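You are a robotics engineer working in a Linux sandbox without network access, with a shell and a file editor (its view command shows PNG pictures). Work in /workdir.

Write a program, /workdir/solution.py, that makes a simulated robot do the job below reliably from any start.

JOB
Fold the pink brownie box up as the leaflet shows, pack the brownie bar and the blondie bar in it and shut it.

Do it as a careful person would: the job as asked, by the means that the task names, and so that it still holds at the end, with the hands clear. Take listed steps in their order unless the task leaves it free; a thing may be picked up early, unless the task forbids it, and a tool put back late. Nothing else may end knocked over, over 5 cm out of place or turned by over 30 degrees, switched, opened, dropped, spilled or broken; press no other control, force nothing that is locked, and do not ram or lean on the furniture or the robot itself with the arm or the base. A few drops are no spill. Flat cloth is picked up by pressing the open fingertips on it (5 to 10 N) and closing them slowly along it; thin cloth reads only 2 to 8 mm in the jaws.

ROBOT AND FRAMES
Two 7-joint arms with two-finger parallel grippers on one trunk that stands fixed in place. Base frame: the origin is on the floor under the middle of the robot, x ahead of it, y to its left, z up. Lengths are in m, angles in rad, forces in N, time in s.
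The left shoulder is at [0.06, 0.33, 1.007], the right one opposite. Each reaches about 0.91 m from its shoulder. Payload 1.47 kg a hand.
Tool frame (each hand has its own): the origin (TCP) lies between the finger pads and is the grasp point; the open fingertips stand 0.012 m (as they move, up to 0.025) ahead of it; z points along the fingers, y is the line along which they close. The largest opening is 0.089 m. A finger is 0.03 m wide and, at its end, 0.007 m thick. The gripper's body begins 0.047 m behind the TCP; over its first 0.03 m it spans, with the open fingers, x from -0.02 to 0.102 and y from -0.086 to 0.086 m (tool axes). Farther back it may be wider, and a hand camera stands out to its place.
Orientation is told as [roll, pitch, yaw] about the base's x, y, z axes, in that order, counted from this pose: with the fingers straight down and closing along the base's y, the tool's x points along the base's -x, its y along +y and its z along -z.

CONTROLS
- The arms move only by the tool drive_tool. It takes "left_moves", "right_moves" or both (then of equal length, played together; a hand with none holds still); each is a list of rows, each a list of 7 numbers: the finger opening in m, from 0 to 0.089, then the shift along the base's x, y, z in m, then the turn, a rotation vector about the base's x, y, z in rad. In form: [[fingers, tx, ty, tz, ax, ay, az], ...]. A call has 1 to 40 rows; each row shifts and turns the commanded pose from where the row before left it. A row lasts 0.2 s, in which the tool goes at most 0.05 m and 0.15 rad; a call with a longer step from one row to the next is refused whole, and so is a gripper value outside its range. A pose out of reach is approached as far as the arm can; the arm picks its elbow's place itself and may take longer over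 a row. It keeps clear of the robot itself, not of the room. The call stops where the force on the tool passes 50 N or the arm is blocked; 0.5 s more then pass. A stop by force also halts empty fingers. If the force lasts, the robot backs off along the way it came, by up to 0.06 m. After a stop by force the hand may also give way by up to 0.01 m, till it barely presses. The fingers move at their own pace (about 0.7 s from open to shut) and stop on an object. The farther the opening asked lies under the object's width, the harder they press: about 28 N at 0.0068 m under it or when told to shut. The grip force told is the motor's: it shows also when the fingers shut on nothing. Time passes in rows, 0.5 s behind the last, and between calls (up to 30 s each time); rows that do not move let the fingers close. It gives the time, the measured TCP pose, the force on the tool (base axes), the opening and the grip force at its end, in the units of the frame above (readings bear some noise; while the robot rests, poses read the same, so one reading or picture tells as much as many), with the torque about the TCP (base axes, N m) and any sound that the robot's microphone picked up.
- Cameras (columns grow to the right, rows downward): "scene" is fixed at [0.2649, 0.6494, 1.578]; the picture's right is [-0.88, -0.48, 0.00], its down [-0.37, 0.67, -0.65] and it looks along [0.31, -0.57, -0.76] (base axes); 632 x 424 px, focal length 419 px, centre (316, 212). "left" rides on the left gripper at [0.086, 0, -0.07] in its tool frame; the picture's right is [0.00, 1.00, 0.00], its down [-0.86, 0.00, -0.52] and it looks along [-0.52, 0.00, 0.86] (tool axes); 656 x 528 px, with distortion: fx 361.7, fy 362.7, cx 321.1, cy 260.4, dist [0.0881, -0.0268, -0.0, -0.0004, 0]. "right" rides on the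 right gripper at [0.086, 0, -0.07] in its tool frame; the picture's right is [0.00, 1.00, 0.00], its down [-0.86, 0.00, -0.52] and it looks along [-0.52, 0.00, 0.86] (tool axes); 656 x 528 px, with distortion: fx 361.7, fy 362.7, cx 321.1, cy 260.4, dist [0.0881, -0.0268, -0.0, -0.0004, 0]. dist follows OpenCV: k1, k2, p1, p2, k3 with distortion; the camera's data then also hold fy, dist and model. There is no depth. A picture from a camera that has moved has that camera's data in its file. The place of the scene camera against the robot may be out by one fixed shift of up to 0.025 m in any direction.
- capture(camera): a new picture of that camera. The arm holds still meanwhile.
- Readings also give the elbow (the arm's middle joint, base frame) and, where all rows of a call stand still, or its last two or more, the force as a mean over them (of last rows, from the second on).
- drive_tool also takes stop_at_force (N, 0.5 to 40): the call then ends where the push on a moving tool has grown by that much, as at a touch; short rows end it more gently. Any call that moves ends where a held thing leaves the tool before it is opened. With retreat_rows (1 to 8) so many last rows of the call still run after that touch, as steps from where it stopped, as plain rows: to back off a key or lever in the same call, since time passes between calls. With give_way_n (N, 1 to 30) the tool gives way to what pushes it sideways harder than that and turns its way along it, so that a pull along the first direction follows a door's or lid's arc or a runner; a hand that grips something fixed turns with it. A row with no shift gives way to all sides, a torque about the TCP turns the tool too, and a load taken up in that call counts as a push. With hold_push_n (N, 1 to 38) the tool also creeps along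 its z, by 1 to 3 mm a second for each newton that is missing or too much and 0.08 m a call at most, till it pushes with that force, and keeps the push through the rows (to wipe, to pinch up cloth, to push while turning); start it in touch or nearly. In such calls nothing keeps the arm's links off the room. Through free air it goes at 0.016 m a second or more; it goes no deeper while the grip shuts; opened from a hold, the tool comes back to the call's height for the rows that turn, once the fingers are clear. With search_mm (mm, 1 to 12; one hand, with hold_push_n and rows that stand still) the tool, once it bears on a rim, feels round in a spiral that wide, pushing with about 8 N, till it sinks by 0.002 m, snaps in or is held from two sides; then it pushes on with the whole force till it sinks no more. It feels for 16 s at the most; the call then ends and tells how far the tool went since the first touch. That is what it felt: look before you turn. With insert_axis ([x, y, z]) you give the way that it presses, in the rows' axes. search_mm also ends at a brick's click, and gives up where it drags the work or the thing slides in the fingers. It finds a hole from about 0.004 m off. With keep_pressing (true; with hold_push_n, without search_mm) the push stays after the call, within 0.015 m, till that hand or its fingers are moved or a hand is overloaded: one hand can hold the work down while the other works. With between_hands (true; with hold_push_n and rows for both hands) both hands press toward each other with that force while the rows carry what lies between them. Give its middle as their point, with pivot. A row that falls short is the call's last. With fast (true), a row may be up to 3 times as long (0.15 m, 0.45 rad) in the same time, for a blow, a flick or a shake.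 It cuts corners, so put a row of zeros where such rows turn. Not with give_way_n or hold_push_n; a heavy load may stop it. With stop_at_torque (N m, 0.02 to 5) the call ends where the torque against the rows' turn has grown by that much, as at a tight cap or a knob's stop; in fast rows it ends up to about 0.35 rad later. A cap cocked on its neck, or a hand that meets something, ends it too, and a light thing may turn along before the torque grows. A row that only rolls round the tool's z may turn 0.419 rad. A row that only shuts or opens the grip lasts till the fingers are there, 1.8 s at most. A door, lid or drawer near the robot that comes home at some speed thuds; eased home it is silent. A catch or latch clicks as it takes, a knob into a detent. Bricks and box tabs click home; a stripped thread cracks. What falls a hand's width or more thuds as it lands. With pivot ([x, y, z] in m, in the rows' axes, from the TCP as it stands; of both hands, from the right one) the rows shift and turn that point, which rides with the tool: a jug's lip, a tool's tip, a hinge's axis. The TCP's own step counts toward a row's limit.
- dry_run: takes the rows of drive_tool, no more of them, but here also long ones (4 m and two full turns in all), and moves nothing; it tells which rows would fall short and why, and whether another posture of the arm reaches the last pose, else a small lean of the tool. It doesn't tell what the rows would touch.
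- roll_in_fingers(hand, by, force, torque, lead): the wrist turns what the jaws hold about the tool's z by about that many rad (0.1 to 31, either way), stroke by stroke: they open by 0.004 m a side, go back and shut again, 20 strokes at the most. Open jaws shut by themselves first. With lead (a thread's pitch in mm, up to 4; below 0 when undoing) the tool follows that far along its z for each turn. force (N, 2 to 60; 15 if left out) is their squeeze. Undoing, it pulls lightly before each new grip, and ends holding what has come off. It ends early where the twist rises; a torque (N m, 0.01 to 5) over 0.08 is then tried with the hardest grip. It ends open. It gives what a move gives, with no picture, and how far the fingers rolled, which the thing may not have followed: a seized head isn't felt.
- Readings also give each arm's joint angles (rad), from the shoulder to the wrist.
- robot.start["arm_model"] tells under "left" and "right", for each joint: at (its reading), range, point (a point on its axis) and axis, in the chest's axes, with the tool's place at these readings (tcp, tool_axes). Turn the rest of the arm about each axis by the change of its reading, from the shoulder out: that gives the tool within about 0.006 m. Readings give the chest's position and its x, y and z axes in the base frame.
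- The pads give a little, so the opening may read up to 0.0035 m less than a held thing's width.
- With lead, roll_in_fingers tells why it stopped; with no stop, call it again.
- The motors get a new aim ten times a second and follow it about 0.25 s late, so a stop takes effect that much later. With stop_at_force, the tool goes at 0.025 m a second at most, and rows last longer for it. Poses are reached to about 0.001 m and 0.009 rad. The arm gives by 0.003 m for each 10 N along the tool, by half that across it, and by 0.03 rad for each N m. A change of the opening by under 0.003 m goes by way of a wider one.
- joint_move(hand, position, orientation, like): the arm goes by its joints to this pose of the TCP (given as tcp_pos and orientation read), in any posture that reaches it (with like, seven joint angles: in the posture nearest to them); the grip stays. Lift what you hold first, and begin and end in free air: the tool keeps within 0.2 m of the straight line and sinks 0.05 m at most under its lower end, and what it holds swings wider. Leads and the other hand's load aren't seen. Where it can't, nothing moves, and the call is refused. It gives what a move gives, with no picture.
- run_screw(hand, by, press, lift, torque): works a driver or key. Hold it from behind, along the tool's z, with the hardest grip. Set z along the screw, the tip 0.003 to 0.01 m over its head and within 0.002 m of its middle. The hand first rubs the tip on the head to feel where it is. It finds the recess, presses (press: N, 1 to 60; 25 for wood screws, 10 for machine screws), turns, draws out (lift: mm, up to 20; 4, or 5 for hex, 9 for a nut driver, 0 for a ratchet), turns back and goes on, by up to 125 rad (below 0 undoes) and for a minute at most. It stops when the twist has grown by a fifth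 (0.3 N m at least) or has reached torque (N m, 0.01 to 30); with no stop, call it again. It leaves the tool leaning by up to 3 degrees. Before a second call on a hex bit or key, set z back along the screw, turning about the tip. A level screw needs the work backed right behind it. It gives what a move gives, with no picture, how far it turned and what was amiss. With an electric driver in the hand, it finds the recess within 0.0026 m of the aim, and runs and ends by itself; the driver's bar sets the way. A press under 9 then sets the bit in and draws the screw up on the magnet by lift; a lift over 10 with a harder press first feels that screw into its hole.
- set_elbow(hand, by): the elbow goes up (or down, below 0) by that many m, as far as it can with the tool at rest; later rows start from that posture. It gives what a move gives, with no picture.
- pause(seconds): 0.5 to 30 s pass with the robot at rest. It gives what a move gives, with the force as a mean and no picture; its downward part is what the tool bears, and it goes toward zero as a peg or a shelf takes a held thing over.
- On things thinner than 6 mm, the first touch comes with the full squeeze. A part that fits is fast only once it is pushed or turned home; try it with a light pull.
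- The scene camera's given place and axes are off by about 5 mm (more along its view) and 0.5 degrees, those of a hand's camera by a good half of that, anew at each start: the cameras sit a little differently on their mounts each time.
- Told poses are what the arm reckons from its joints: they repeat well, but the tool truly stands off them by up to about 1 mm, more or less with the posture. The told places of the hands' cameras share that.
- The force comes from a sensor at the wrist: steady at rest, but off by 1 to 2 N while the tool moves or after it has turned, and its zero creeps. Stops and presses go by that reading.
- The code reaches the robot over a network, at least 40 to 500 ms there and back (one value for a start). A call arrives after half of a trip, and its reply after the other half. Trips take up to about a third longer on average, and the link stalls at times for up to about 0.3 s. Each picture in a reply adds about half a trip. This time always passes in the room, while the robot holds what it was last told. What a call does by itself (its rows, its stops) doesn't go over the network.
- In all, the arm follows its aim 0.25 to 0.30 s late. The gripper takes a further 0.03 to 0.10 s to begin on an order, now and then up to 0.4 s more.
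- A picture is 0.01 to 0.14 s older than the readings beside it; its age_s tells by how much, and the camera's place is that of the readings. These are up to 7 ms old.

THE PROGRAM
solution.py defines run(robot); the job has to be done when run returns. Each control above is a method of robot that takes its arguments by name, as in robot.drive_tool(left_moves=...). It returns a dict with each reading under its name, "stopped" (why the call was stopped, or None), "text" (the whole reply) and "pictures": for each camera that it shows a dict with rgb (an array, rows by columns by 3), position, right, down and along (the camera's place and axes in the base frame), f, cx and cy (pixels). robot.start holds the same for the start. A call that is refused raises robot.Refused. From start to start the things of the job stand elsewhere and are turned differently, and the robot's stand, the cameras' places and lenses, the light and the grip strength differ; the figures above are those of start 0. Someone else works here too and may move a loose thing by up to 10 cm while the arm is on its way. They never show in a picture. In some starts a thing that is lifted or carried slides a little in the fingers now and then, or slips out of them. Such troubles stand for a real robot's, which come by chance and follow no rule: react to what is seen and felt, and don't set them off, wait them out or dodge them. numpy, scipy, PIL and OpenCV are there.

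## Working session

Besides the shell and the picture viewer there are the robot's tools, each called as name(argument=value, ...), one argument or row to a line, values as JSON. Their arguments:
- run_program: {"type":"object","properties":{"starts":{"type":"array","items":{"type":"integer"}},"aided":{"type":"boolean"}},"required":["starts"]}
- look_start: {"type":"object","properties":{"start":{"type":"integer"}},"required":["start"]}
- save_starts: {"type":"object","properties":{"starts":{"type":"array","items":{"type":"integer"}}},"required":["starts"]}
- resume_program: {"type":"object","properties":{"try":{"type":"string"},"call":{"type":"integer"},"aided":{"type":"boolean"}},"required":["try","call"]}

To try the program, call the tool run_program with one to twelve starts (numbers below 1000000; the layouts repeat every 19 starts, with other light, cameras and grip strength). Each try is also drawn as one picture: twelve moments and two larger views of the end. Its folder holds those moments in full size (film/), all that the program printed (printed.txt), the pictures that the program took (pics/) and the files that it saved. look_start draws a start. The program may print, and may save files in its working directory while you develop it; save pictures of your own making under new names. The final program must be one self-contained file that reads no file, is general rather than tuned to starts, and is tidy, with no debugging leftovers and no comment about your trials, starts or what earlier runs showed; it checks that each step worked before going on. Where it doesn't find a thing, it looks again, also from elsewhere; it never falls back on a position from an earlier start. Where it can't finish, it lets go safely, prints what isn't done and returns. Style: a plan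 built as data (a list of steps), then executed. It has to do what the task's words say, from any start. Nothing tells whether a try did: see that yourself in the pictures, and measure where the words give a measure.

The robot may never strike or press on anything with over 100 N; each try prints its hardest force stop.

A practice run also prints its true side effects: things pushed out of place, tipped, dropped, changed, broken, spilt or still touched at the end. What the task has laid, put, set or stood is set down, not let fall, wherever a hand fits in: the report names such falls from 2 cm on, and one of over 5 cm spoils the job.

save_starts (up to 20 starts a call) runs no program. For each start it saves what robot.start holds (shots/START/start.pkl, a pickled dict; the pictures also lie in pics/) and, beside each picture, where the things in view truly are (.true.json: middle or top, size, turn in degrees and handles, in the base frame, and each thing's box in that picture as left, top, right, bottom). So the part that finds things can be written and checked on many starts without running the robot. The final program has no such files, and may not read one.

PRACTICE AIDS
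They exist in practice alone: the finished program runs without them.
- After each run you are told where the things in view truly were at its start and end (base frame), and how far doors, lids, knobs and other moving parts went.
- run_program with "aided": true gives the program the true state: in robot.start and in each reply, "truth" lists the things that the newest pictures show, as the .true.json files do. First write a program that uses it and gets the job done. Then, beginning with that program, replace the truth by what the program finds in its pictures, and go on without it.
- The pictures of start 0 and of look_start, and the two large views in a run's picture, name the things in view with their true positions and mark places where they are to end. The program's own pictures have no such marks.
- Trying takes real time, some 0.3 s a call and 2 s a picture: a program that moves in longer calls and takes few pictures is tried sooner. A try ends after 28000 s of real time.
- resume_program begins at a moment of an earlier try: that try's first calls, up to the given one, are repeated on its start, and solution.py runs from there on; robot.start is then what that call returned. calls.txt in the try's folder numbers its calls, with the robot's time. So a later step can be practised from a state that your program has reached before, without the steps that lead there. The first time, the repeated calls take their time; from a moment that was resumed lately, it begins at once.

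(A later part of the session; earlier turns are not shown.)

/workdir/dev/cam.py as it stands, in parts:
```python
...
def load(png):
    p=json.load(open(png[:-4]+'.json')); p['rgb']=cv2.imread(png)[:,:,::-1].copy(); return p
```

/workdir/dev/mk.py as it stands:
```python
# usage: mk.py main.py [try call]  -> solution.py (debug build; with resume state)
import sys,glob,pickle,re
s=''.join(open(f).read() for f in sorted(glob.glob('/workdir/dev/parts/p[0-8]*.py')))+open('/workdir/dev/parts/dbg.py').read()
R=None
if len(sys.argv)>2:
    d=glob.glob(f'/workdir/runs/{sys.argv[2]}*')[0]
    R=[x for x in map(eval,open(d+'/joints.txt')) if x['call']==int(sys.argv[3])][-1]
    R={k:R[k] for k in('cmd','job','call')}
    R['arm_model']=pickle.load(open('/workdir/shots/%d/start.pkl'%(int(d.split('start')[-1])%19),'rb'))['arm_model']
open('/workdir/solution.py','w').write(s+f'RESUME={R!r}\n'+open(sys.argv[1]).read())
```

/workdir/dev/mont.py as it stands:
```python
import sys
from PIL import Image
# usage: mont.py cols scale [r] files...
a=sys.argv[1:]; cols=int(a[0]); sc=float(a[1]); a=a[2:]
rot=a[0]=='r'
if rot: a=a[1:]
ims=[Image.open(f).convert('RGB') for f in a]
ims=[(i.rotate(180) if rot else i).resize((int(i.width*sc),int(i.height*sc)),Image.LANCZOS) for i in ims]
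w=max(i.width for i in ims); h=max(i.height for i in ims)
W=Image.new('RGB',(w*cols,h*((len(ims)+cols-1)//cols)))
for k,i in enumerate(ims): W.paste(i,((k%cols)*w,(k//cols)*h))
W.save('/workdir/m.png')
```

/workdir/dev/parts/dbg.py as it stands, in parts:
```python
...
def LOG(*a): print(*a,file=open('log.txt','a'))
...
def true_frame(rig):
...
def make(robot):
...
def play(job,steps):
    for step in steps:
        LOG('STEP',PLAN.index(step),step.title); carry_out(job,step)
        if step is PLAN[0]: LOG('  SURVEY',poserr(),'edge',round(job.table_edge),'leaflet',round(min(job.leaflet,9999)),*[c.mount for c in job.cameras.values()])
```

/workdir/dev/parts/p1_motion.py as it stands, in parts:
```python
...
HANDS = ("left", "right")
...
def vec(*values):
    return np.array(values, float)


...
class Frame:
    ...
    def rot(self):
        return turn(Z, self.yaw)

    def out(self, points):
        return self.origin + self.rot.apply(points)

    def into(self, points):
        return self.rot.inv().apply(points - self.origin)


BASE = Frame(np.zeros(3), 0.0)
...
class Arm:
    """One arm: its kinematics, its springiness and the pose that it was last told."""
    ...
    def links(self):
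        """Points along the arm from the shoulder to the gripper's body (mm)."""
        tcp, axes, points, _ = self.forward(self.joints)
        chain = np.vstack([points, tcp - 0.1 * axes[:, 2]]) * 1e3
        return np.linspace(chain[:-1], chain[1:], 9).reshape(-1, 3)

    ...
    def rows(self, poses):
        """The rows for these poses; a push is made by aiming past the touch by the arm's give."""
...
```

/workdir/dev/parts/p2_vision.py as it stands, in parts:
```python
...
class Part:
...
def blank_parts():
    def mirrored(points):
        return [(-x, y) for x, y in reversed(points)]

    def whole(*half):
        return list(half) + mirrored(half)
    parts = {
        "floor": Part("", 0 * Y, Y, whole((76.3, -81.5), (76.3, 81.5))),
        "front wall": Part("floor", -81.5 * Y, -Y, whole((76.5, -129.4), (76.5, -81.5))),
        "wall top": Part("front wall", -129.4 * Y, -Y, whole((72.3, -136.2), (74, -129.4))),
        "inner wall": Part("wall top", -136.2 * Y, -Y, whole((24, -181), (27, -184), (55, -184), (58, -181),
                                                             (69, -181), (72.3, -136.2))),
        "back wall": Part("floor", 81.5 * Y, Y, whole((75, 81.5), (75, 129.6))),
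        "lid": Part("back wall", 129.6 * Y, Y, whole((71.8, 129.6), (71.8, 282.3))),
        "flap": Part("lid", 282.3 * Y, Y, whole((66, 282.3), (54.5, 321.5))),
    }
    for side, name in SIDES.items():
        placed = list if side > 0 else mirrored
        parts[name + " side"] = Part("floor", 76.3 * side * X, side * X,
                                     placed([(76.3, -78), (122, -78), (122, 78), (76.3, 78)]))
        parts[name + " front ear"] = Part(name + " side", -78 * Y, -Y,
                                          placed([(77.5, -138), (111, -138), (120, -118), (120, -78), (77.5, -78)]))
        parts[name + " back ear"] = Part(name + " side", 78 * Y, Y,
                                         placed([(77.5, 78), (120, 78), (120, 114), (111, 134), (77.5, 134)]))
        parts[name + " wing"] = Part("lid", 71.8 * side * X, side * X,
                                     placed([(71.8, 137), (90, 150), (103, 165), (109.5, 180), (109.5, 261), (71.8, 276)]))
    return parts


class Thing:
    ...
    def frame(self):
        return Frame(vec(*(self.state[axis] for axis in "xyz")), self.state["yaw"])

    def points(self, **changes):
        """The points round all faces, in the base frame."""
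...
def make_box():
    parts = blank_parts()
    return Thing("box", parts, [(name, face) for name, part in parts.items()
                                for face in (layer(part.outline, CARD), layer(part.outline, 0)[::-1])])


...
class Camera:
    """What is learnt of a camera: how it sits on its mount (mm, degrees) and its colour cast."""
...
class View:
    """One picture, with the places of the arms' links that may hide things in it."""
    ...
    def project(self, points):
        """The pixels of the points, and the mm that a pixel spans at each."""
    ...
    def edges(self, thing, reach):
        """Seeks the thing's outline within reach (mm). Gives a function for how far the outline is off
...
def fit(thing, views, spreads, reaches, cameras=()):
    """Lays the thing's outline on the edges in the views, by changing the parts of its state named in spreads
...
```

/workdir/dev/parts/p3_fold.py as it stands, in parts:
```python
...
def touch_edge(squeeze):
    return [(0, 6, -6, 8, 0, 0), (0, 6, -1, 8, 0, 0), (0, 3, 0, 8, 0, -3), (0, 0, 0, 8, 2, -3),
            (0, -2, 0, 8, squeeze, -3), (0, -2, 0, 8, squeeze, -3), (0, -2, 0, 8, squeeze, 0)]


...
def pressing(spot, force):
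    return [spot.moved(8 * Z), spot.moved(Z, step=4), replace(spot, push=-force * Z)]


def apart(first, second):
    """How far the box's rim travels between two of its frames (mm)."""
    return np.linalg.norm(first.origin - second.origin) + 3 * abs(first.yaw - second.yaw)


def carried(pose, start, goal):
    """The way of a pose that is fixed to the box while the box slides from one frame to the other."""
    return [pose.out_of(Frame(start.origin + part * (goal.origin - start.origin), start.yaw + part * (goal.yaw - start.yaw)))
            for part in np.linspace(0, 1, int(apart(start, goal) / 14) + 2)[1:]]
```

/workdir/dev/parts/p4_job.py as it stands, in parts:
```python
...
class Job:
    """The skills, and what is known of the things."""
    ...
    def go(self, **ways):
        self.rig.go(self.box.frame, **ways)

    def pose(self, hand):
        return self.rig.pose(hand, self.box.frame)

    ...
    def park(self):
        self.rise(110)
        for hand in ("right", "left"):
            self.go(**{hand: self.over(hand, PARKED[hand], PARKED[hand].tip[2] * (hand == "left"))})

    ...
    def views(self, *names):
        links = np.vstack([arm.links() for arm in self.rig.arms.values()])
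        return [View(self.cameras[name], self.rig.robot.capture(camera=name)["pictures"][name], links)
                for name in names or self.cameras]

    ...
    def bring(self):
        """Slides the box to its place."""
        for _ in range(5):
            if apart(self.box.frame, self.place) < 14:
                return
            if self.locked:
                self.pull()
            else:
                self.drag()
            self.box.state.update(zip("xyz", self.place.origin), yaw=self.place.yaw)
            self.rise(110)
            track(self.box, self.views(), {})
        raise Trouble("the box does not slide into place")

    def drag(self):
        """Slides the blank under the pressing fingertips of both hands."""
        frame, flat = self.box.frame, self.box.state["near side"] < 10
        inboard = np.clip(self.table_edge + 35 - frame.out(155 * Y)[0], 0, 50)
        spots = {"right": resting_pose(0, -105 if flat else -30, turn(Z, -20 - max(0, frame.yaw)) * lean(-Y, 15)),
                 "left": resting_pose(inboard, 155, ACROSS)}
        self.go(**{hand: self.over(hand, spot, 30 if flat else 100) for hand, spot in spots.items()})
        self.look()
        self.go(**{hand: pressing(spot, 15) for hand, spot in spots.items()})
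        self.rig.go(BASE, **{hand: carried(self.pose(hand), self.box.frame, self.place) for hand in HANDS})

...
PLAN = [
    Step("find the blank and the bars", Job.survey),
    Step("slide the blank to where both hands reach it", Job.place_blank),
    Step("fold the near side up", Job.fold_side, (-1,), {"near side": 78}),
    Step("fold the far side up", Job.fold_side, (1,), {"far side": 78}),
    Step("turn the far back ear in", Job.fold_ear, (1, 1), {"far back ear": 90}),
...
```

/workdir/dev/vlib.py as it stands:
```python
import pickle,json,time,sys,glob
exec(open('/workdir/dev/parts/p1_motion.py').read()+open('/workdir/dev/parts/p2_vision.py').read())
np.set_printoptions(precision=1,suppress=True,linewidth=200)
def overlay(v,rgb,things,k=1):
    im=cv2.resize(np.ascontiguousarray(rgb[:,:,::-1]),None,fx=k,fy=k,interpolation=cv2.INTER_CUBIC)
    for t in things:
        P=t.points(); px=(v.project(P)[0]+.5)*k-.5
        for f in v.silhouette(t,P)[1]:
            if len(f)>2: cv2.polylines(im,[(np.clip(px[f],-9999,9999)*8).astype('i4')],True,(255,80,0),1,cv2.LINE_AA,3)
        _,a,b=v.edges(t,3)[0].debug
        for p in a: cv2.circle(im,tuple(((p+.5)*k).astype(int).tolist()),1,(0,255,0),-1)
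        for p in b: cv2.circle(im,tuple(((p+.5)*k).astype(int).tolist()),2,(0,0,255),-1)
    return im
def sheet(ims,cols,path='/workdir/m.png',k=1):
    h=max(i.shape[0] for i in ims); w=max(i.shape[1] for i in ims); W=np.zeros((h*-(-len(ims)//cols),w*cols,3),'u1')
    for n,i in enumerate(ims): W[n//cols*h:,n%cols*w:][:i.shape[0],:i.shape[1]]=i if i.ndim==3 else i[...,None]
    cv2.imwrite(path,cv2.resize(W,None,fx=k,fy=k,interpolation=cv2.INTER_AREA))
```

```bash
cd /workdir
ls -l --time-style=full-iso runs/042*/film.png | cut -c35-; for s in 6 9 11 14; do echo == $s; grep -v "survey\|rise\|STEP" runs/042_start$s/log.txt | grep -v "^[0-9]* #[0-9]* drag l\[[^]]* \(29\|30\|31\)[.0-9]*\]" | head -19| cut -c1-170; done; ls runs/042_start11/pics | grep png | tr '\n' ' '
```

```text
970-01-01 00:00:00.000000000 +0000 runs/042_start11/film.png
970-01-01 00:00:00.000000000 +0000 runs/042_start14/film.png
970-01-01 00:00:00.000000000 +0000 runs/042_start6/film.png
970-01-01 00:00:00.000000000 +0000 runs/042_start9/film.png
== 6
27 #14 touch_table l[0 39.4 27.6]g0 F[-2 -1 0]
29 #15 touch_table l[-0.1 40.2 -2.2]g0 F[-2 -1 1]
29 #16 touch_table l[-0.2 39.6 -3.3]g0 F[-4 -1 4]
30 #17 touch_table l[0 39.6 -3.4]g0 F[-6 0 8]
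31 #18 touch_table l[-0.6 40 26.4]g0 F[-2 -1 0]
  BAR brownie True [ 600.2 -156.4  799.6] -93 ERR[-1.8  2.6 -0.4]-0 tilt0
  BAR blondie True [ 689.5 -161.3  799.6] -91 ERR[-2.5  1.7 -0.4]2 tilt0
  SURVEY at[647.7 118.6 783.6]10.9 ERR[-2.7 -2.7 -0.2]-0.2 edge 404 leaflet 834 [15.  -4.7 36.4 -0.3  0.   0.4] [ 0.1 -0.8  6.1  0.  -0.1 -0. ] [-0.6  1.4  5.1 -0.1 -0.2 
  SEE at[646.5 123.5 783.6]10.9 ERR[-2.8  2.3 -0.2]-0.2 {} (array([65, 60, 53]), array([135,  92,  61]))
38 #23 drag l[-0.2 154.8 2.3]g0 F[-3 -1 16] r[-0.8 -105 2.8]g0 F[-2 -1 15]
41 #24 drag l[-95.3 200.7 2.5]g0 F[3 -1 16] r[-177.9 -47 3.1]g0 F[7 -3 16]
  SEE at[518.3 143.2 783.6]-2.5 ERR[-0.7 -0.1 -0.2]0.2 {} (array([138, 149,  98]), array([184, 167,  98]))
46 #29 drag l[-0.1 154.9 28.7]g0 F[-2 -1 0] r[-0.2 -105 30]g0 F[0 0 0]
  SEE at[519.5 143.8 783.6]-2.8 ERR[ 0.5  0.5 -0.2]0.1 {} (array([145,  60,  68]), array([184,  93,  69]))
49 #33 drag l[-0.2 154.6 2.5]g0 F[-3 -2 15] r[-0 -105.2 3]g0 F[1 0 13]
50 #34 drag l[-13.8 157.7 2.5]g0 F[1 -3 14] r[-35.3 -102.7 2.9]g0 F[6 -1 12]
  SEE at[496.9 148.4 783.6]-5.5 ERR[-0.  -0.1 -0.2]-0.0 {} (array([127, 156,  93]), array([178, 161, 105]))
  SEE at[498.  148.8 783.6]-5.6 ERR[ 1.   0.3 -0.2]-0.1 {} (array([140,  62,  67]), array([180,  93,  68]))
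58 #43 drag l[-0.3 154.1 2.7]g0 F[-4 -2 16] r[-0.2 -105.2 3]g0 F[-0 0 14]
== 9
23 #14 touch_table l[0.6 39.8 26.7]g0 F[0 -0 0]
25 #15 touch_table l[0.5 39.9 -1.5]g0 F[0 0 0]
26 #16 touch_table l[0.3 39.8 -4.2]g0 F[0 0 1]
27 #17 touch_table l[0.4 39.8 -4.4]g0 F[-3 1 8]
28 #18 touch_table l[-0.2 40.2 26.7]g0 F[0 -0 1]
  BAR brownie True [355.1 -57.3 800.5] -77 ERR[1.1 1.7 0.5]0 tilt0
  BAR blondie True [441.9 -37.  800.5] -77 ERR[-0.1  2.   0.5]-0 tilt0
  SURVEY at[369.9 221.2 784.5]10.7 ERR[ 0.4 -1.8  0.7]0.2 edge 252 leaflet 682 [19.8 16.8 -0.1  0.8 -0.4  0.3] [ 2.6 -2.8  6.3 -0.6 -0.  -0.2] [-1.1  0.2  6.9 -0.   0.  -
  SEE at[368.9 225.9 784.5]10.8 ERR[0.4 2.9 0.7]0.2 {} (array([113,  84,  31]), array([119,  95,  57]))
34 #23 drag l[-0.4 155 2.2]g0 F[-2 -1 15] r[0.5 -105.3 2.4]g0 F[1 1 12]
36 #24 drag l[64.8 154.7 2.7]g0 F[0 0 3] r[31.5 -103 3.2]g0 F[1 -1 2] stops so far: 1, the hardest at 50 N stopped in row 7 (left hand): the force on the tool passed its 
== 11
22 #14 touch_table l[-0.2 40 26.8]g0 F[-0 1 0]
23 #15 touch_table l[-0.5 40.3 -1.8]g0 F[-1 1 0]
24 #16 touch_table l[-0.2 40.1 -4.3]g0 F[-1 1 2]
25 #17 touch_table l[-0.2 40.1 -4.4]g0 F[-2 -1 6]
25 #18 touch_table l[-0.4 39.2 26.9]g0 F[-0 1 0]
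  BAR brownie True [720.7 -88.3 799.9] -66 ERR[-1.3  2.7 -0.1]-0 tilt0
  BAR blondie True [ 638.1 -126.3  799.9] -65 ERR[-1.9  1.7 -0.1]1 tilt0
  SURVEY at[597.6 256.5 783.9]-35.0 ERR[ 0.1 -2.8  0.1]0.0 edge 402 leaflet 870 [-17.7   0.9  26.4  -0.2   0.5  -0.1] [-1.  -6.2  3.6 -0.7 -0.1 -0.1] [ 2.1 -4.5  5.8  0. 
  SEE at[600.6 262.5 783.9]-35.2 ERR[-0.7  3.8  0.1]-0.2 {} (array([129,  62,  43]), array([200,  95,  65]))
31 #23 drag l[-0 155.4 2]g0 F[0 2 13] r[-0.4 -106.1 2.5]g0 F[-1 -1 12]
35 #24 drag l[-95.3 -14 2.5]g0 F[1 8 17] r[23.1 -248 2.7]g0 F[-1 3 16]
  SEE at[499.3 162.  783.9]-11.5 ERR[0.2 1.2 0.1]-0.3 {} (array([186, 154,  79]), array([191, 168, 106]))
  SEE at[499.7 162.4 783.9]-11.5 ERR[0.4 1.5 0.1]-0.2 {} (array([157,  95,  25]), array([171,  96,  63]))
41 #33 drag l[-0.1 155.1 2.3]g0 F[-1 1 14] r[0.1 -105.3 2.8]g0 F[1 1 12]
42 #34 drag l[-14.4 142.9 2.4]g0 F[4 5 13] r[-2 -116.5 2.6]g0 F[-0 5 11]
  SEE at[491.2 152.6 783.9]-9.3 ERR[0.  1.  0.1]-0.1 {} (array([190, 152,  91]), array([193, 166, 107]))
== 14
21 #14 touch_table l[0.8 40.2 27.2]g0 F[-0 0 1]
22 #15 touch_table l[0.2 40.2 -2.2]g0 F[-0 1 1]
23 #16 touch_table l[0.2 40 -4.6]g0 F[-1 1 2]
24 #17 touch_table l[0.4 39.8 -4.7]g0 F[-2 2 6]
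25 #18 touch_table l[0.6 40.4 27]g0 F[-1 1 1]
  BAR brownie True [ 500.4 -106.2  800.8] -80 ERR[3.4 3.8 0.8]1 tilt0
  BAR blondie True [587.5 -92.6 800.8] -80 ERR[1.5 2.4 0.8]1 tilt0
  SURVEY at[545.5 180.7 784.8]39.4 ERR[ 1.2 -1.3  1. ]0.3 edge 403 leaflet 785 [24.8 20.5 -0.1  0.3 -0.8  0.3] [ 2.6  0.5  8.4 -0.2 -0.2 -0.2] [ 4.1  3.   3.9 -0.1  0.2 -
  SEE at[546.1 182.7 784.8]39.7 ERR[ 3.1 -0.2  1. ]0.5 {} (array([197,  44,  51]), array([212,  90,  65]))
31 #23 drag l[0.6 155.4 2.1]g0 F[-2 2 16] r[-0.3 -105.1 1.9]g0 F[1 0 12]
34 #24 drag l[75.4 148.8 2.4]g0 F[-5 5 17] r[-113.9 -33.7 1.9]g0 F[2 -6 14]
  SEE at[524.8 186.5 784.8]9.1 ERR[ 3.5 -1.5  1. ]0.6 {} (array([176, 123, 107]), array([197, 169, 108]))
  SEE at[523.6 190.8 784.8]9.2 ERR[3.  2.7 1. ]0.7 {} (array([130,  54,  55]), array([199,  89,  61]))
42 #33 drag l[-0 154.8 2]g0 F[-3 0 15] r[-0.5 -104.8 1.7]g0 F[-2 -0 13]
44 #34 drag l[10.5 154.1 2.3]g0 F[-7 3 18] r[-60.3 -99 1.8]g0 F[5 -2 11]
  SEE at[511.4 188.3 784.8]0.7 ERR[1.4 1.6 1. ]0.0 {} (array([129, 150,  34]), array([177, 163,  86]))
  SEE at[513.5 190.3 784.8]1.5 ERR[3.6 3.6 1. ]0.8 {} (array([95, 60, 66]), array([184,  88,  67]))
51 #43 drag l[0.5 155.3 2.2]g0 F[-2 -0 16] r[-0.2 -104.7 1.7]g0 F[-2 -0 13]
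52 #44 drag l[1.5 154.6 2.2]g0 F[-4 2 17] r[-36.7 -105.3 2]g0 F[6 -1 11]
000_left.png 000_right.png 000_scene.png 003_scene.png 006_left.png 008_left.png 011_left.png 013_left.png 014_right.png 015_scene.png 023_scene.png 024_left.png 025_right.png 030_scene.png 031_left.png 032_right.png 034_scene.png 035_left.png 036_right.png 040_scene.png 041_left.png 042_right.png 
```

```bash
cd /workdir/dev; cat >> vlib.py <<'E'
def looks(run):
    d=glob.glob(f'/workdir/runs/{run}')[0]; st=pickle.load(open('/workdir/shots/%d/start.pkl'%(int(d.split('start')[-1])%19),'rb'))
    files=[f for f in sorted(glob.glob(d+'/pics/*.png'),key=lambda f:int(f.split('/')[-1].split('_')[0])) if '/000_' not in f]; out=[]
    L=list(map(eval,open(d+'/looks.txt'))); files=files[len(files)-sum(len(l['pics']) for l in L):]
    for l in L:
        A=[Arm(h,st) for h in HANDS]
        for a in A: a.joints=vec(*l['q'][a.name])
        l['links']=np.vstack([a.links() for a in A]); l['files']={c:files.pop(0) for c in l['pics']}; out.append(l)
        assert all(c in f for c,f in l['files'].items())
    return out
def pic(f):
    p=json.load(open(f[:-4]+'.json')); p['rgb']=cv2.imread(f)[:,:,::-1].copy(); return p
def cams(l): return {n:Camera(vec(*m),None if w is None else np.float32(w)) for n,(m,w) in l['job']['cams'].items()}
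E
cat > t2.py <<'E'
from vlib import *
np.set_printoptions(precision=2)
for s in(6,9,11,14):
  Ls=looks(f'042_start{s}')
  for c in('left','right','scene'):
    C=cams(Ls[-1])[c]; D=[]
    for l in Ls[1:]:
        if c not in l['files']: continue
        b=make_box(); b.state.update(zip(('x','y','z','yaw'),l['true'])); cc=Camera(C.mount.copy(),C.white); v=View(cc,pic(l['files'][c]),l['links'])
        fit(b,[v],{},(10,6,4),[(cc,8)]); i,found,_=v.edges(b,4)[0].debug; P=b.points(); px=v.project(P)[0]; t=px[b.following[i]]-px[i]
        D.append((v,(P[i]+P[b.following[i]])/2,found,t[:,::-1]*(-1,1)/np.linalg.norm(t,axis=1)[:,None],v.focal.copy(),v.centre.copy(),v.distortion.copy()))
    def res(p):
        p=np.r_[p,np.zeros(10)]; o=[]
        for v,P,f,n,f0,c0,d0 in D:
            v.camera.mount=p[:6]; v.focal=f0*(1+p[6]/100); v.centre=c0+p[7:9]; v.distortion=d0.copy(); v.distortion[0]+=p[9]/100
            o.append(((v.project(P)[0]-f)*n).sum(1))
        return np.concatenate(o)
    print(s,c,*[f"{r.x} {np.abs(r.fun).mean():.2f}" for r in [least_squares(res,np.r_[C.mount,np.zeros(k)],loss='soft_l1') for k in(1,4)]],f"{np.abs(least_squares(res,C.mount,loss='soft_l1').fun).mean():.2f}")
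E
python3 t2.py | sed 's/  */ /g'; python3 - <<'E'
for x in map(eval,open('/workdir/runs/042_start9/joints.txt')): print(x['call'],x['left_joint angles'],x['left_tcp_pos'])
E
```

```text
6 left [ 1.49 -0.76 2.42 -0.18 -0.18 -0.36 0.54] 1.81 [ 1.45 -0.53 4.57 -0.11 -0.08 -0.37 0.94 0.92 -0.35 -2.8 ] 1.69 1.82
6 right [-1.35 2.66 1.89 0.16 0.13 0.19 -0.09] 1.19 [-1.6 2.19 2.53 -0.56 0.32 0.08 -0.07 1.35 4.37 -1.04] 1.08 1.19
6 scene [28.44 15.38 19.9 0.82 -0.72 0.18 1.7 ] 0.38 [ 33. 14.89 111.35 -4.73 3.39 0.14 -6.87 41.84 53.41 -6.83] 0.31 0.38
9 left [ 2.73 -1.74 3.57 -0.49 -0.03 -0. 0.62] 1.35 [ 2.76 -0.49 5.91 -0.68 0.26 0.04 0.08 2.59 3.16 -1.02] 1.23 1.37
9 right [-0.5 5.33 2.27 1.07 -0.31 -0.34 -0.42] 0.67 [-1.33 7.19 -2.95 0.47 0.08 0.08 1.46 0.7 7.87 5.12] 0.34 0.67
9 scene [16.34 22.5 -3.59 1.15 -0.32 0.18 0.82] 0.28 [16.41 22.06 -1.97 1.24 -0.29 0.16 -0.06 0.45 -1.1 17.83] 0.28 0.29
11 left [-2.78 -4.22 0.92 -0.45 0.08 -0.01 0.79] 1.33 [-2.69 -3.16 2.29 -0.56 -0.21 -0.04 0.56 -2.47 2.16 -0.72] 1.23 1.36
11 right [-1.87 1.98 4.84 0.96 0.8 -0.08 -0.13] 0.91 [-2.84 1.84 5.25 0.28 1.07 -0.01 -0.57 0.68 4.86 0.85] 0.78 0.91
11 scene [-14.85 8.25 22.9 0.32 0.3 0.13 0.86] 0.33 [ -43.17 427. -764.11 59.72 2.97 -0.3 34.76 28.43 -675.45 -2.99] 0.28 0.34
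14 left [-0.9 1.76 5.93 -0.21 0.14 0.15 0.72] 1.59 [-0.16 3.77 9.39 -0.38 -0.27 0.14 0.23 -2.5 3.95 -2.05] 1.38 1.62
14 right [-1.85 -0.26 -1.05 -0.15 0.41 -0.45 0.2 ] 0.99 [-1.48 -0.86 -1.52 -0.78 0.81 -0.59 0.78 3.99 3.58 -1.25] 0.82 0.99
14 scene [ 10.8 33.28 -18.38 0.99 0.06 0.01 2.55] 0.29 [ 12.18 42.82 191.13 -10.35 -1.34 0.17 -19.55 -7.99 74.58 -15.14] 0.27 0.33
4 [0.979, -0.574, -0.714, 2.34, -0.377, 1.278, -2.328] [0.4104, 0.2882, 0.9978]
6 [0.623, -0.463, -0.429, 2.351, -0.202, 1.223, -0.916] [0.4104, 0.2885, 0.9983]
8 [0.337, -0.426, -0.19, 2.356, -0.084, 1.204, 0.543] [0.41, 0.2888, 0.9979]
10 [0.082, -0.421, 0.03, 2.361, 0.016, 1.197, 2.021] [0.4102, 0.2881, 0.998]
14 [0.14, -0.332, 0.093, 2.772, 0.049, 0.7, 1.946] [0.3631, 0.2603, 0.8423]
15 [0.133, -0.243, 0.099, 2.8, 0.045, 0.581, 1.95] [0.3629, 0.2604, 0.8141]
16 [0.133, -0.232, 0.101, 2.803, 0.045, 0.569, 1.951] [0.3628, 0.2603, 0.8114]
17 [0.133, -0.232, 0.101, 2.801, 0.044, 0.569, 1.951] [0.3629, 0.2603, 0.8112]
18 [0.133, -0.318, 0.099, 2.784, 0.052, 0.67, 1.944] [0.3621, 0.2606, 0.8355]
19 [-0.031, -0.431, -0.136, 2.861, -0.086, 0.707, 1.667] [0.3413, 0.3731, 0.8388]
23 [-0.042, -0.34, -0.152, 2.897, -0.089, 0.571, 1.648] [0.3392, 0.3781, 0.811]
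24 [0.0, -0.105, -0.176, 2.67, -0.033, 0.576, 1.482] [0.4036, 0.39, 0.8115]
```

```bash
cd /workdir/dev; cat > t3.py <<'E'
from vlib import *
Ls=looks('042_start11'); ims=[]
for k,c in((4,'left'),(6,'left'),(6,'right'),(7,'left')):
    l=Ls[k]; C=cams(Ls[-1])[c]; b=make_box(); b.state.update(zip(('x','y','z','yaw'),l['true'])); p=pic(l['files'][c]); v=View(C,p,l['links'])
    fit(b,[v],{},(10,6,4,3),[(C,8)]); print(C.mount); ims.append(overlay(v,p['rgb'],[b],1.5))
sheet(ims,2)
E
python3 t3.py
```

```text
[-3.7 -3.3  5.1 -0.3  0.   0. ]
[-2.5 -1.9  2.2 -0.3  0.   0. ]
[-1.4  0.2  5.6  0.1  0.4 -0.1]
[-1.7 -4.2  3.8 -0.4 -0.1 -0.2]
```

View /workdir/m.png

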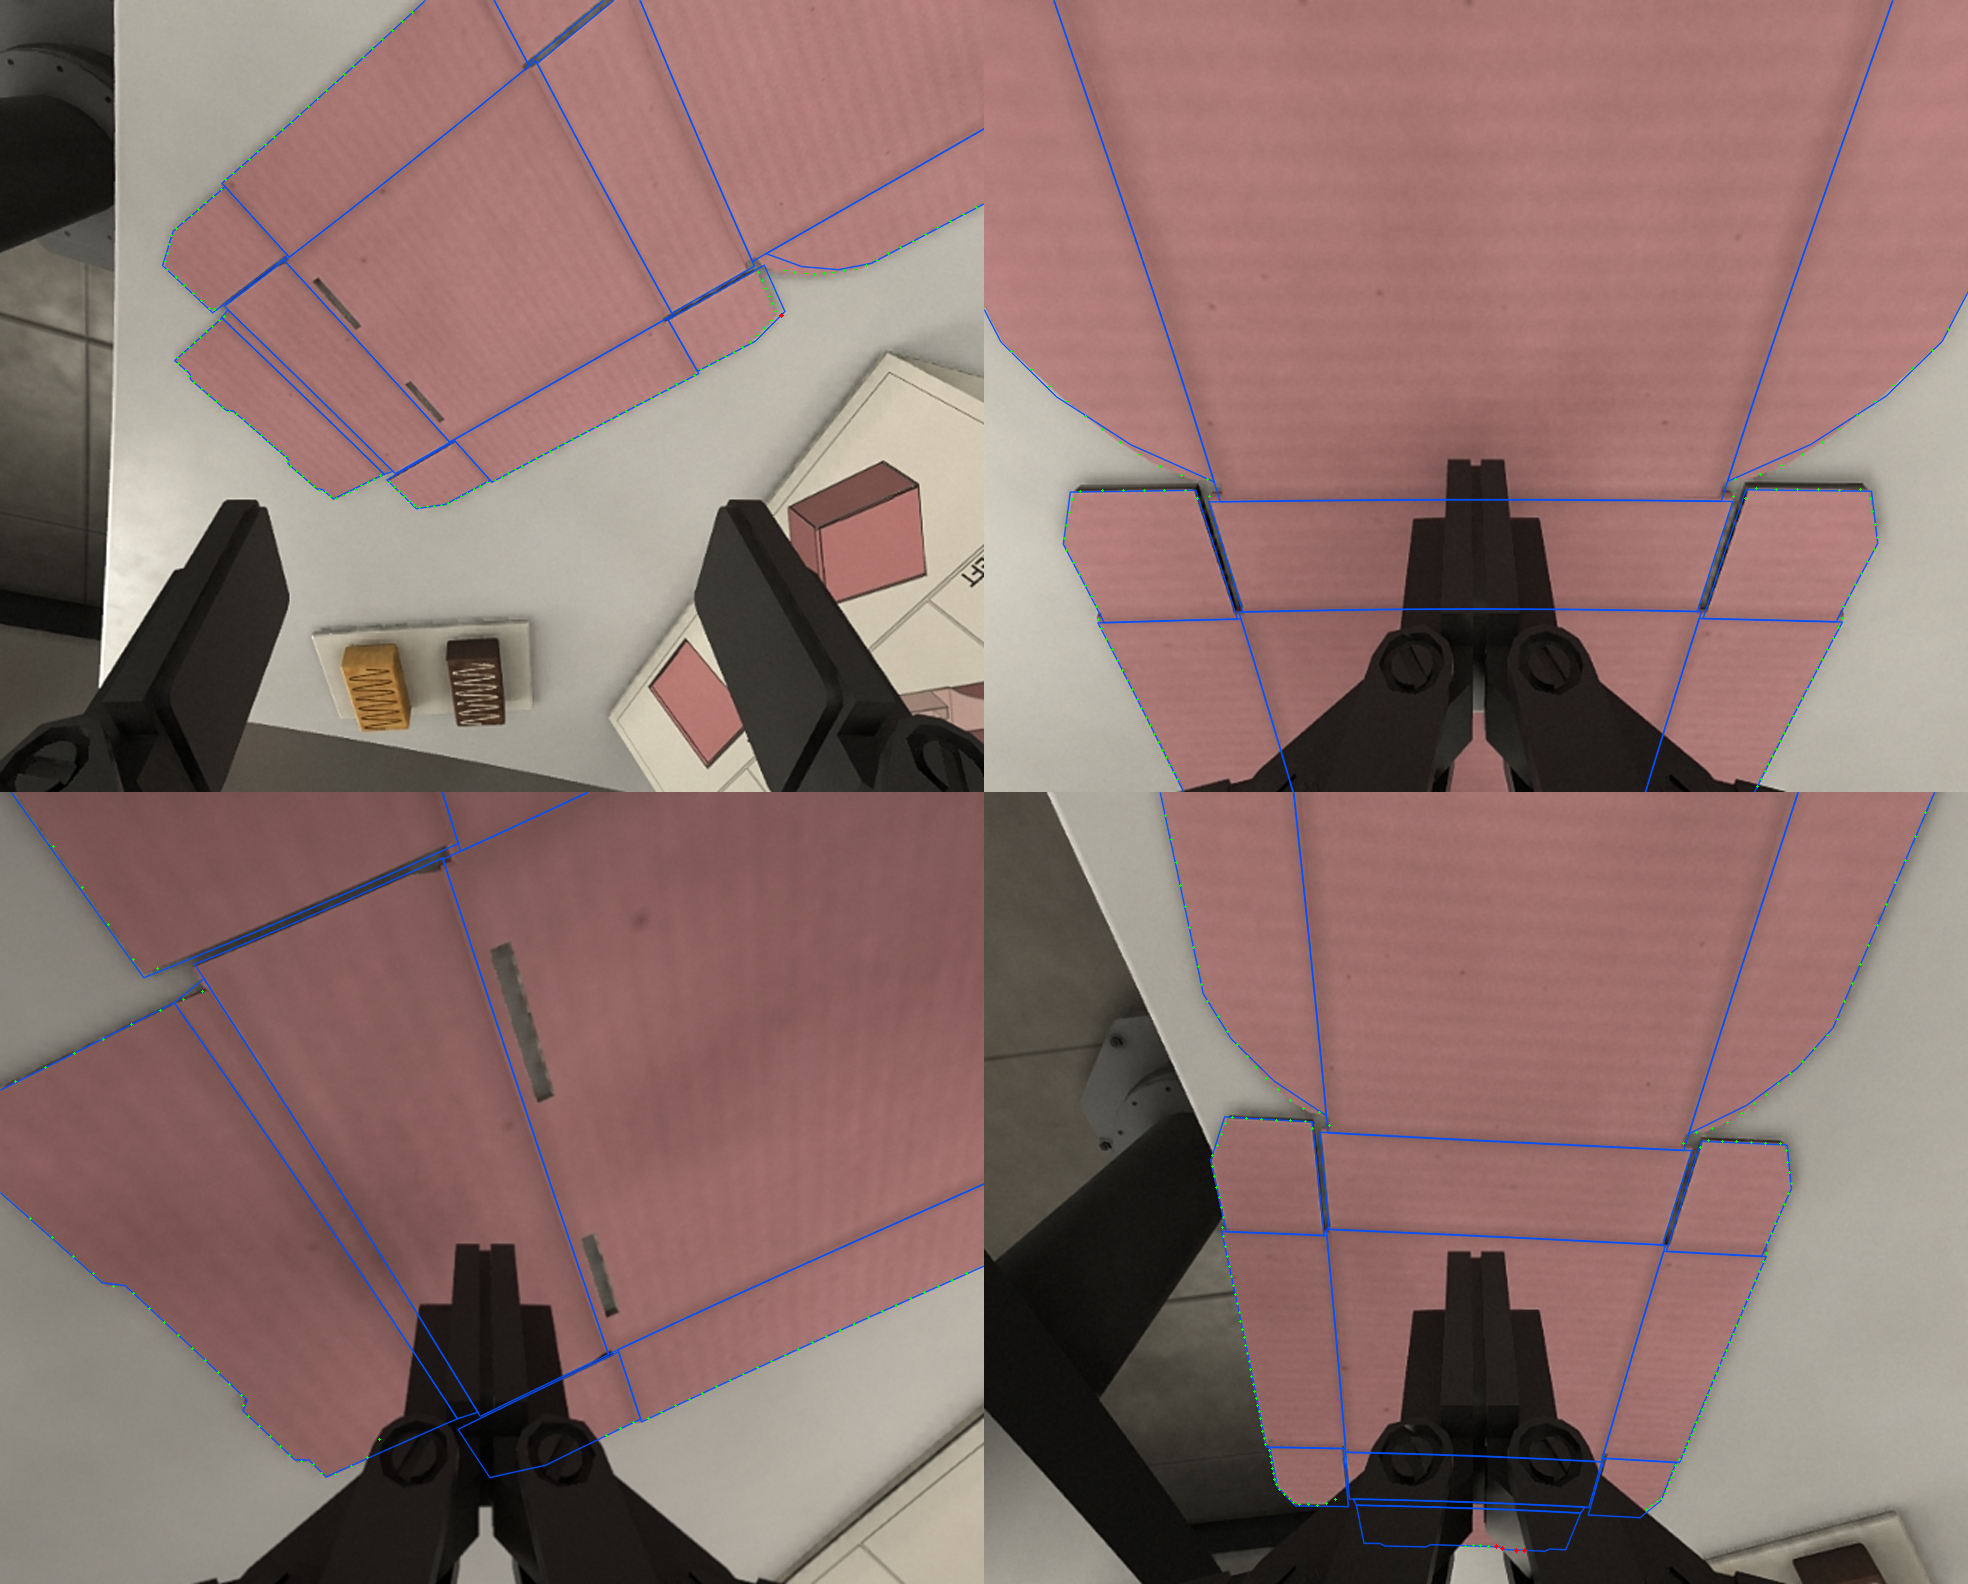

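```bash
cd /workdir/dev; cat > t4.py <<'E'
from vlib import *
import scipy.sparse as sp
np.set_printoptions(precision=2)
b0=make_box()
# vertex parameters (mirror symmetric): sample = linear blend of two corners
keys={}; W=[]
for name,part in b0.parts.items():
    for o in (part.outline,part.outline[::-1]):
        for a,c in zip(o,o[1:]+o[:1]):
            n=int(np.hypot(c[0]-a[0],c[1]-a[1])/6)+1
            ka,kc=[keys.setdefault((name.replace('near ','').replace('far ',''),abs(p[0]),p[1]),len(keys)) for p in(a,c)]
            for t in (np.arange(n)+.5)/n: W.append((ka,kc,t,np.sign(a[0]),np.sign(c[0])))
W=np.array(W); NV=2*len(keys); rows=[]; col=[NV]; pri=[1/4.]*NV; lab={}
def new(k,s):
    if k not in lab: lab[k]=col[0]; col[0]+=len(s); pri.extend(1/np.array(s,float))
    return lab[k]
G=new('glob',[float(x) for x in sys.argv[1:5]]); M0={}
for s in(6,9,11,14):
  Ls=looks(f'042_start{s}'); CC=cams(Ls[-1])
  for l in Ls[1:]:
    for c in l['files']:
        C=CC[c]; b=make_box(); b.state.update(zip(('x','y','z','yaw'),l['true'])); cc=Camera(C.mount.copy(),C.white); v=View(cc,pic(l['files'][c]),l['links'])
        fit(b,[v],{},(10,6,4),[(cc,8)]); i,found,_=v.edges(b,6)[0].debug; P=b.points(); px,sc=v.project(P); t=px[b.following[i]]-px[i]; n=t[:,::-1]*(-1,1)/np.linalg.norm(t,axis=1)[:,None]
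        cc.mount=C.mount.copy() if c=='scene' else np.zeros(6); Pm=(P[i]+P[b.following[i]])/2; f=lambda Q=Pm:((v.project(Q)[0]-found)*n).sum(1); r=f(); J={}
        dx,dy=[f(Pm+b.frame.rot.apply(e)*.1)*10-r*10 for e in(X,Y)]; loc=b.frame.into(Pm)
        k=new((s,tuple(l['true'])),[.3,.3,.15]); J[k]=dx; J[k+1]=dy; J[k+2]=np.radians(dy*loc[:,0]-dx*loc[:,1])
        if c!='scene':
            k=new((s,c,'arm'),[.5,.5,.3]); J[k]=dx; J[k+1]=dy; J[k+2]=(f(Pm+Z*.1)-r)*10
        k=new((s,c),[20 if c=='scene' else 5]*3+[.6]*3+[float(sys.argv[5])])
        for j in range(6): cc.mount[j]+=.01; J[k+j]=(f()-r)*100; cc.mount[j]-=.01
        J[k+6]=((found-v.centre)*n).sum(1)/100
        J[G]=np.ones(len(r)); J[G+1]=(f(Pm+Z*.1)-r)*10
        if c!='scene': J[G+2]=J[k+6]; v.distortion[0]+=.01; J[G+3]=f()-r
        A=np.zeros((len(r),400)); w=W[i]; ar=np.arange(len(r))
        for kk,ww,sg in((w[:,0],1-w[:,2],w[:,3]),(w[:,1],w[:,2],w[:,4])): A[ar,2*kk.astype(int)]+=ww*sg*dx; A[ar,2*kk.astype(int)+1]+=ww*dy
        for k,x in J.items(): A[:,k]=x
        rows.append((A,r,np.full(len(r),c=='scene'),np.hypot(.4,.25/sc[i])))
A=np.vstack([x[0] for x in rows])[:,:col[0]]; r,S,sg=[np.concatenate([x[k] for x in rows]) for k in(1,2,3)]; w=np.ones(len(r))
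for it in range(8):
    x=-np.linalg.solve(A.T*(w/sg**2/4)@A+np.diag(np.square(pri)),A.T*(w/sg**2/4)@r); e=r+A@x; w=1/(1+(e/sg/2)**2)
print('res',np.median(np.abs(e[~S])),np.median(np.abs(e[S])),'glob(px bias,z,f%,k1)',x[G:G+4])
for k,j in lab.items():
    if len(k)==2 and k[1] in HANDS: print(k,x[j:j+7],x[lab[k+('arm',)]:][:3])
if len(sys.argv)>6: print('; '.join(f"{k[0]} {k[1]},{k[2]}>{k[1]+x[2*j]:.1f},{k[2]+x[2*j+1]:.1f}" for k,j in keys.items() if np.abs(x[2*j:2*j+2]).max()>.05))
E
python3 t4.py .001 .001 .001 .001 .001 v; python3 t4.py 1 2 2 2 .001; python3 t4.py 1 .001 .001 .001 1 v
```

```text
res 0.2290028998423761 0.10746605131990869 glob(px bias,z,f%,k1) [-0.  0.  0. -0.]
(6, 'left') [ 0.34  1.29  0.54  0.12 -0.09 -0.26  0.  ] [-0.82 -0.79  0.01]
(6, 'right') [-0.81  1.27 -1.26 -0.3  -0.17  0.31 -0.  ] [-0.26 -0.59  0.43]
(9, 'left') [ 2.52 -0.46  1.86 -0.33 -0.03 -0.01 -0.  ] [-0.52 -0.16  0.02]
(9, 'right') [-1.36  2.75  0.16  0.26 -0.12 -0.37  0.  ] [-0.02  0.02  0.05]
(11, 'left') [-2.08 -1.75 -0.76 -0.13  0.05 -0.04 -0.  ] [ 0.58 -0.78  0.01]
(11, 'right') [-0.65  0.26  3.16  0.27  0.46  0.02 -0.  ] [ 0.28 -0.22  0.08]
(14, 'left') [ 2.05  2.68  4.11 -0.02 -0.15 -0.03  0.  ] [1.26 0.59 0.02]
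(14, 'right') [ 0.71 -0.15 -3.63 -0.23 -0.02 -0.15 -0.  ] [ 0.88 -0.19  0.32]
front wall 76.5,-129.4>76.7,-130.2; wall top 72.3,-136.2>73.6,-136.7; wall top 74,-129.4>73.7,-129.4; inner wall 24,-181>23.9,-181.8; inner wall 27,-184>27.1,-184.8; inner wall 55,-184>56.8,-184.8; inner wall 58,-181>59.7,-181.9; inner wall 69,-181>70.7,-181.7; inner wall 72.3,-136.2>73.7,-135.3; back wall 75,129.6>74.8,130.6; lid 71.8,129.6>75.8,127.9; lid 71.8,282.3>72.6,283.8; flap 66,282.3>67.4,282.8; flap 54.5,321.5>55.2,322.9; side 76.3,78>76.3,77.9; side 122,78>124.4,76.4; side 122,-78>124.3,-78.2; side 76.3,-78>76.3,-77.8; front ear 77.5,-78>77.6,-78.0; front ear 120,-78>122.4,-78.9; front ear 120,-118>122.4,-117.6; front ear 111,-138>112.3,-137.5; front ear 77.5,-138>79.8,-137.4; back ear 77.5,134>79.7,134.2; back ear 111,134>112.5,134.2; back ear 120,114>122.4,114.3; back ear 120,78>122.7,78.9; back ear 77.5,78>77.6,78.0; wing 71.8,276>72.3,276.8; wing 109.5,261>112.0,260.8; wing 109.5,180>112.0,180.3; wing 103,165>104.3,165.0; wing 90,150>92.1,147.3; wing 71.8,137>73.9,133.7
res 0.22297336011084967 0.10451894662235309 glob(px bias,z,f%,k1) [-0.15  3.46  0.15 -0.25]
(6, 'left') [ 0.23  3.14 -2.4   0.13 -0.07 -0.28  0.  ] [-0.82 -0.84 -0.  ]
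(6, 'right') [ 0.36  2.94 -3.71 -0.32 -0.2   0.29  0.  ] [ 0.03 -0.47  0.13]
(9, 'left') [ 2.36  1.33 -1.08 -0.32  0.01 -0.05 -0.  ] [-0.49 -0.21  0.01]
(9, 'right') [-0.47  3.97 -2.4   0.12 -0.12 -0.49 -0.  ] [ 0.07  0.15 -0.11]
(11, 'left') [-2.17  0.05 -3.72 -0.12  0.07 -0.05 -0.  ] [ 0.61 -0.75 -0.  ]
(11, 'right') [ 0.01  1.16  0.06  0.2   0.46 -0.01 -0.  ] [-0.33 -0.14 -0.04]
(14, 'left') [ 2.02  4.51  1.16 -0.01 -0.15 -0.01  0.  ] [1.18 0.6  0.  ]
(14, 'right') [ 1.73  1.4  -6.34 -0.26 -0.07 -0.14 -0.  ] [ 0.96 -0.2   0.11]
res 0.23131895046835454 0.10506647653167028 glob(px bias,z,f%,k1) [-0.15  0.    0.   -0.  ]
(6, 'left') [ 0.33  1.   -0.27  0.08 -0.09 -0.27  0.35] [-0.79 -0.67  0.01]
(6, 'right') [-0.85  1.28 -1.34 -0.29 -0.16  0.3   0.06] [-0.25 -0.62  0.41]
(9, 'left') [ 2.52 -0.45  1.63 -0.32 -0.03 -0.01  0.11] [-0.51 -0.13  0.02]
(9, 'right') [-1.44  2.75  0.    0.26 -0.11 -0.37  0.07] [-0.02  0.01  0.06]
(11, 'left') [-2.21 -1.46 -0.02 -0.07  0.07 -0.03 -0.29] [ 0.54 -0.82  0.01]
(11, 'right') [-0.68  0.34  3.01  0.27  0.46  0.03  0.09] [ 0.36 -0.23  0.09]
(14, 'left') [ 2.05  2.5   3.57 -0.04 -0.15 -0.03  0.23] [1.24 0.7  0.02]
(14, 'right') [ 0.7  -0.15 -3.72 -0.23 -0.03 -0.15  0.03] [ 0.87 -0.19  0.32]
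front wall 76.5,-129.4>76.7,-130.3; wall top 72.3,-136.2>73.7,-136.7; wall top 74,-129.4>73.8,-129.4; inner wall 24,-181>23.8,-181.9; inner wall 27,-184>27.1,-184.9; inner wall 55,-184>56.9,-184.9; inner wall 58,-181>59.7,-182.0; inner wall 69,-181>70.8,-181.8; inner wall 72.3,-136.2>73.8,-135.4; back wall 75,129.6>74.9,130.7; lid 71.8,129.6>75.9,127.9; lid 71.8,282.3>72.8,283.7; flap 66,282.3>67.5,282.9; flap 54.5,321.5>55.4,322.9; side 76.3,78>76.3,77.9; side 122,78>124.5,76.6; side 122,-78>124.4,-78.3; side 76.3,-78>76.3,-77.8; front ear 77.5,-78>77.6,-78.0; front ear 120,-78>122.5,-78.6; front ear 120,-118>122.5,-117.6; front ear 111,-138>112.4,-137.6; front ear 77.5,-138>79.8,-137.5; back ear 77.5,134>79.6,134.3; back ear 111,134>112.5,134.3; back ear 120,114>122.5,114.3; back ear 120,78>122.8,78.9; back ear 77.5,78>77.6,78.0; wing 71.8,276>72.4,276.8; wing 109.5,261>112.0,260.8; wing 109.5,180>112.1,180.2; wing 103,165>104.4,164.9; wing 90,150>92.2,147.1; wing 71.8,137>74.0,133.6
```

```bash
cd /workdir; python3 - <<'E'
s=open('dev/parts/p2_vision.py').read()
for a,b in [("whole((76.5, -129.4), (76.5, -81.5))","whole((76.7, -129.4), (76.7, -81.5))"),
("whole((72.3, -136.2), (74, -129.4))","whole((73.7, -136.2), (73.7, -129.4))"),
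("(24, -181), (27, -184), (55, -184), (58, -181),","(24, -181.8), (27, -184.8), (56.8, -184.8), (59.8, -181.8),"),
("(69, -181), (72.3, -136.2)","(70.7, -181.8), (73.7, -136.2)"),
("whole((71.8, 129.6), (71.8, 282.3))","whole((72, 129.6), (72, 282.8))"),
("whole((66, 282.3), (54.5, 321.5))","whole((67.4, 282.8), (55.2, 322.9))"),
("(122, -78), (122, 78)","(124.3, -78), (124.3, 78)"),
("[(77.5, -138), (111, -138), (120, -118), (120, -78), (77.5, -78)]","[(79.5, -137.5), (112.4, -137.5), (122.4, -117.5), (122.4, -78), (79.5, -78)]"),
("[(77.5, 78), (120, 78), (120, 114), (111, 134), (77.5, 134)]","[(79.5, 78), (122.4, 78), (122.4, 114.2), (112.4, 134.2), (79.5, 134.2)]"),
("[(71.8, 137), (90, 150), (103, 165), (109.5, 180), (109.5, 261), (71.8, 276)]","[(72, 132.3), (92, 147.3), (104.3, 165), (112, 180.3), (112, 260.8), (72, 276.8)]")]:
    assert a in s,a; s=s.replace(a,b)
open('dev/parts/p2_vision.py','w').write(s)
s=open('dev/parts/p3_fold.py').read()
s=s.replace("[(0, 6, -6, 8, 0, 0), (0, 6, -1, 8, 0, 0), (0, 3, 0, 8, 0, -3),","[(0, 9, -6, 8, 0, 0), (0, 9, -1, 8, 0, 0), (0, 5, 0, 8, 0, -3),")
open('dev/parts/p3_fold.py','w').write(s)
E
ls runs/042_start9/film; tail -5 runs/042_start9/calls.txt; python3 dev/mont.py 3 0.8 $(ls runs/042_start9/film/*.png | tail -3)
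```

```text
00_0s.png
01_4s.png
02_4s.png
03_9s.png
04_17s.png
05_17s.png
06_21s.png
07_21s.png
08_27s.png
09_32s.png
10_32s.png
11_37s.png
20 31.6 s capture
21 31.9 s capture
22 32.2 s capture
23 34.4 s drive_tool
24 36.4 s drive_tool
```

View /workdir/m.png

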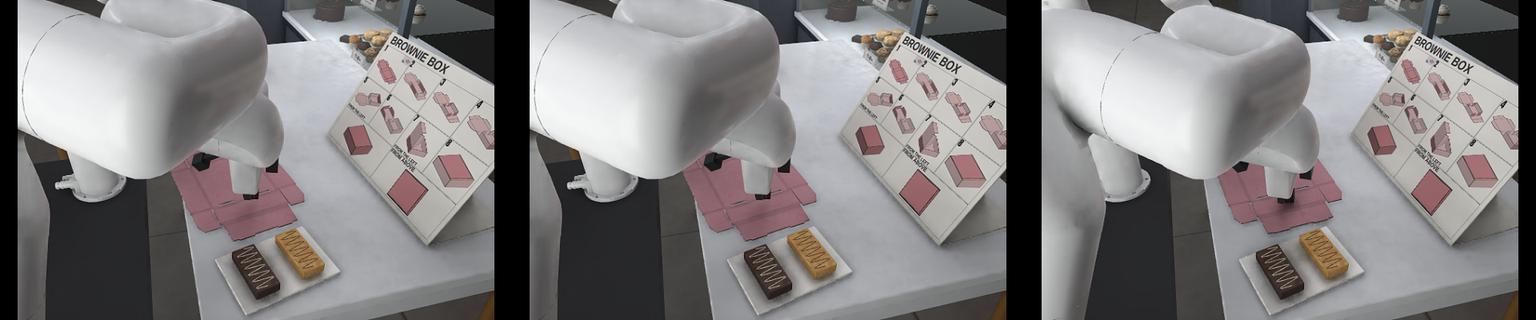

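```bash
cd /workdir; python3 - <<'E'
s=open('dev/parts/p4_job.py').read()
s=s.replace("""pressing(spot, 15) for hand, spot in spots.items()})
        self.rig.go(BASE, **{hand: carried(self.pose(hand), self.box.frame, self.place) for hand in HANDS})""","""pressing(spot, 12) for hand, spot in spots.items()})
        self.rig.go(BASE, **{hand: carried(self.pose(hand), self.box.frame, self.place, 1.2) for hand in HANDS})""")
s=s.replace("""        for _ in range(5):
            if apart(self.box.frame, self.place) < 14:""","""        for tolerance in (14, 14, 18, 22, 26, 35):
            if apart(self.box.frame, self.place) < tolerance:""")
open('dev/parts/p4_job.py','w').write(s)
s=open('dev/parts/p3_fold.py').read()
s=s.replace("def carried(pose, start, goal):","def carried(pose, start, goal, share=1.0):").replace("np.linspace(0, 1, int(apart(start, goal) / 14) + 2)","np.linspace(0, share, int(apart(start, goal) / 9) + 2)")
open('dev/parts/p3_fold.py','w').write(s)
E
cat > dev/main.py <<'E'
_t2=track
def track(box,views,expected):
    _t2(box,views,expected); f=true_frame(_job[0].rig)
    if f and apart(f,box.frame)>5.5: LOG('  USED TRUTH'); box.state.update(x=f.origin[0],y=f.origin[1],yaw=f.yaw)
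def run(robot):
    job=make(robot); left=3
    for step in PLAN:
        while True:
            try: play(job,[step]); break
            except Trouble as t:
                LOG('TROUBLE',t); left-=1; job.rig.carrying=False; job.park(); track(job.box,job.views(),{})
                if left<0 or step.skill is Job.lock_front: return
                job.bring()
E
python3 dev/mk.py dev/main.py
```

```text
(no output)
```

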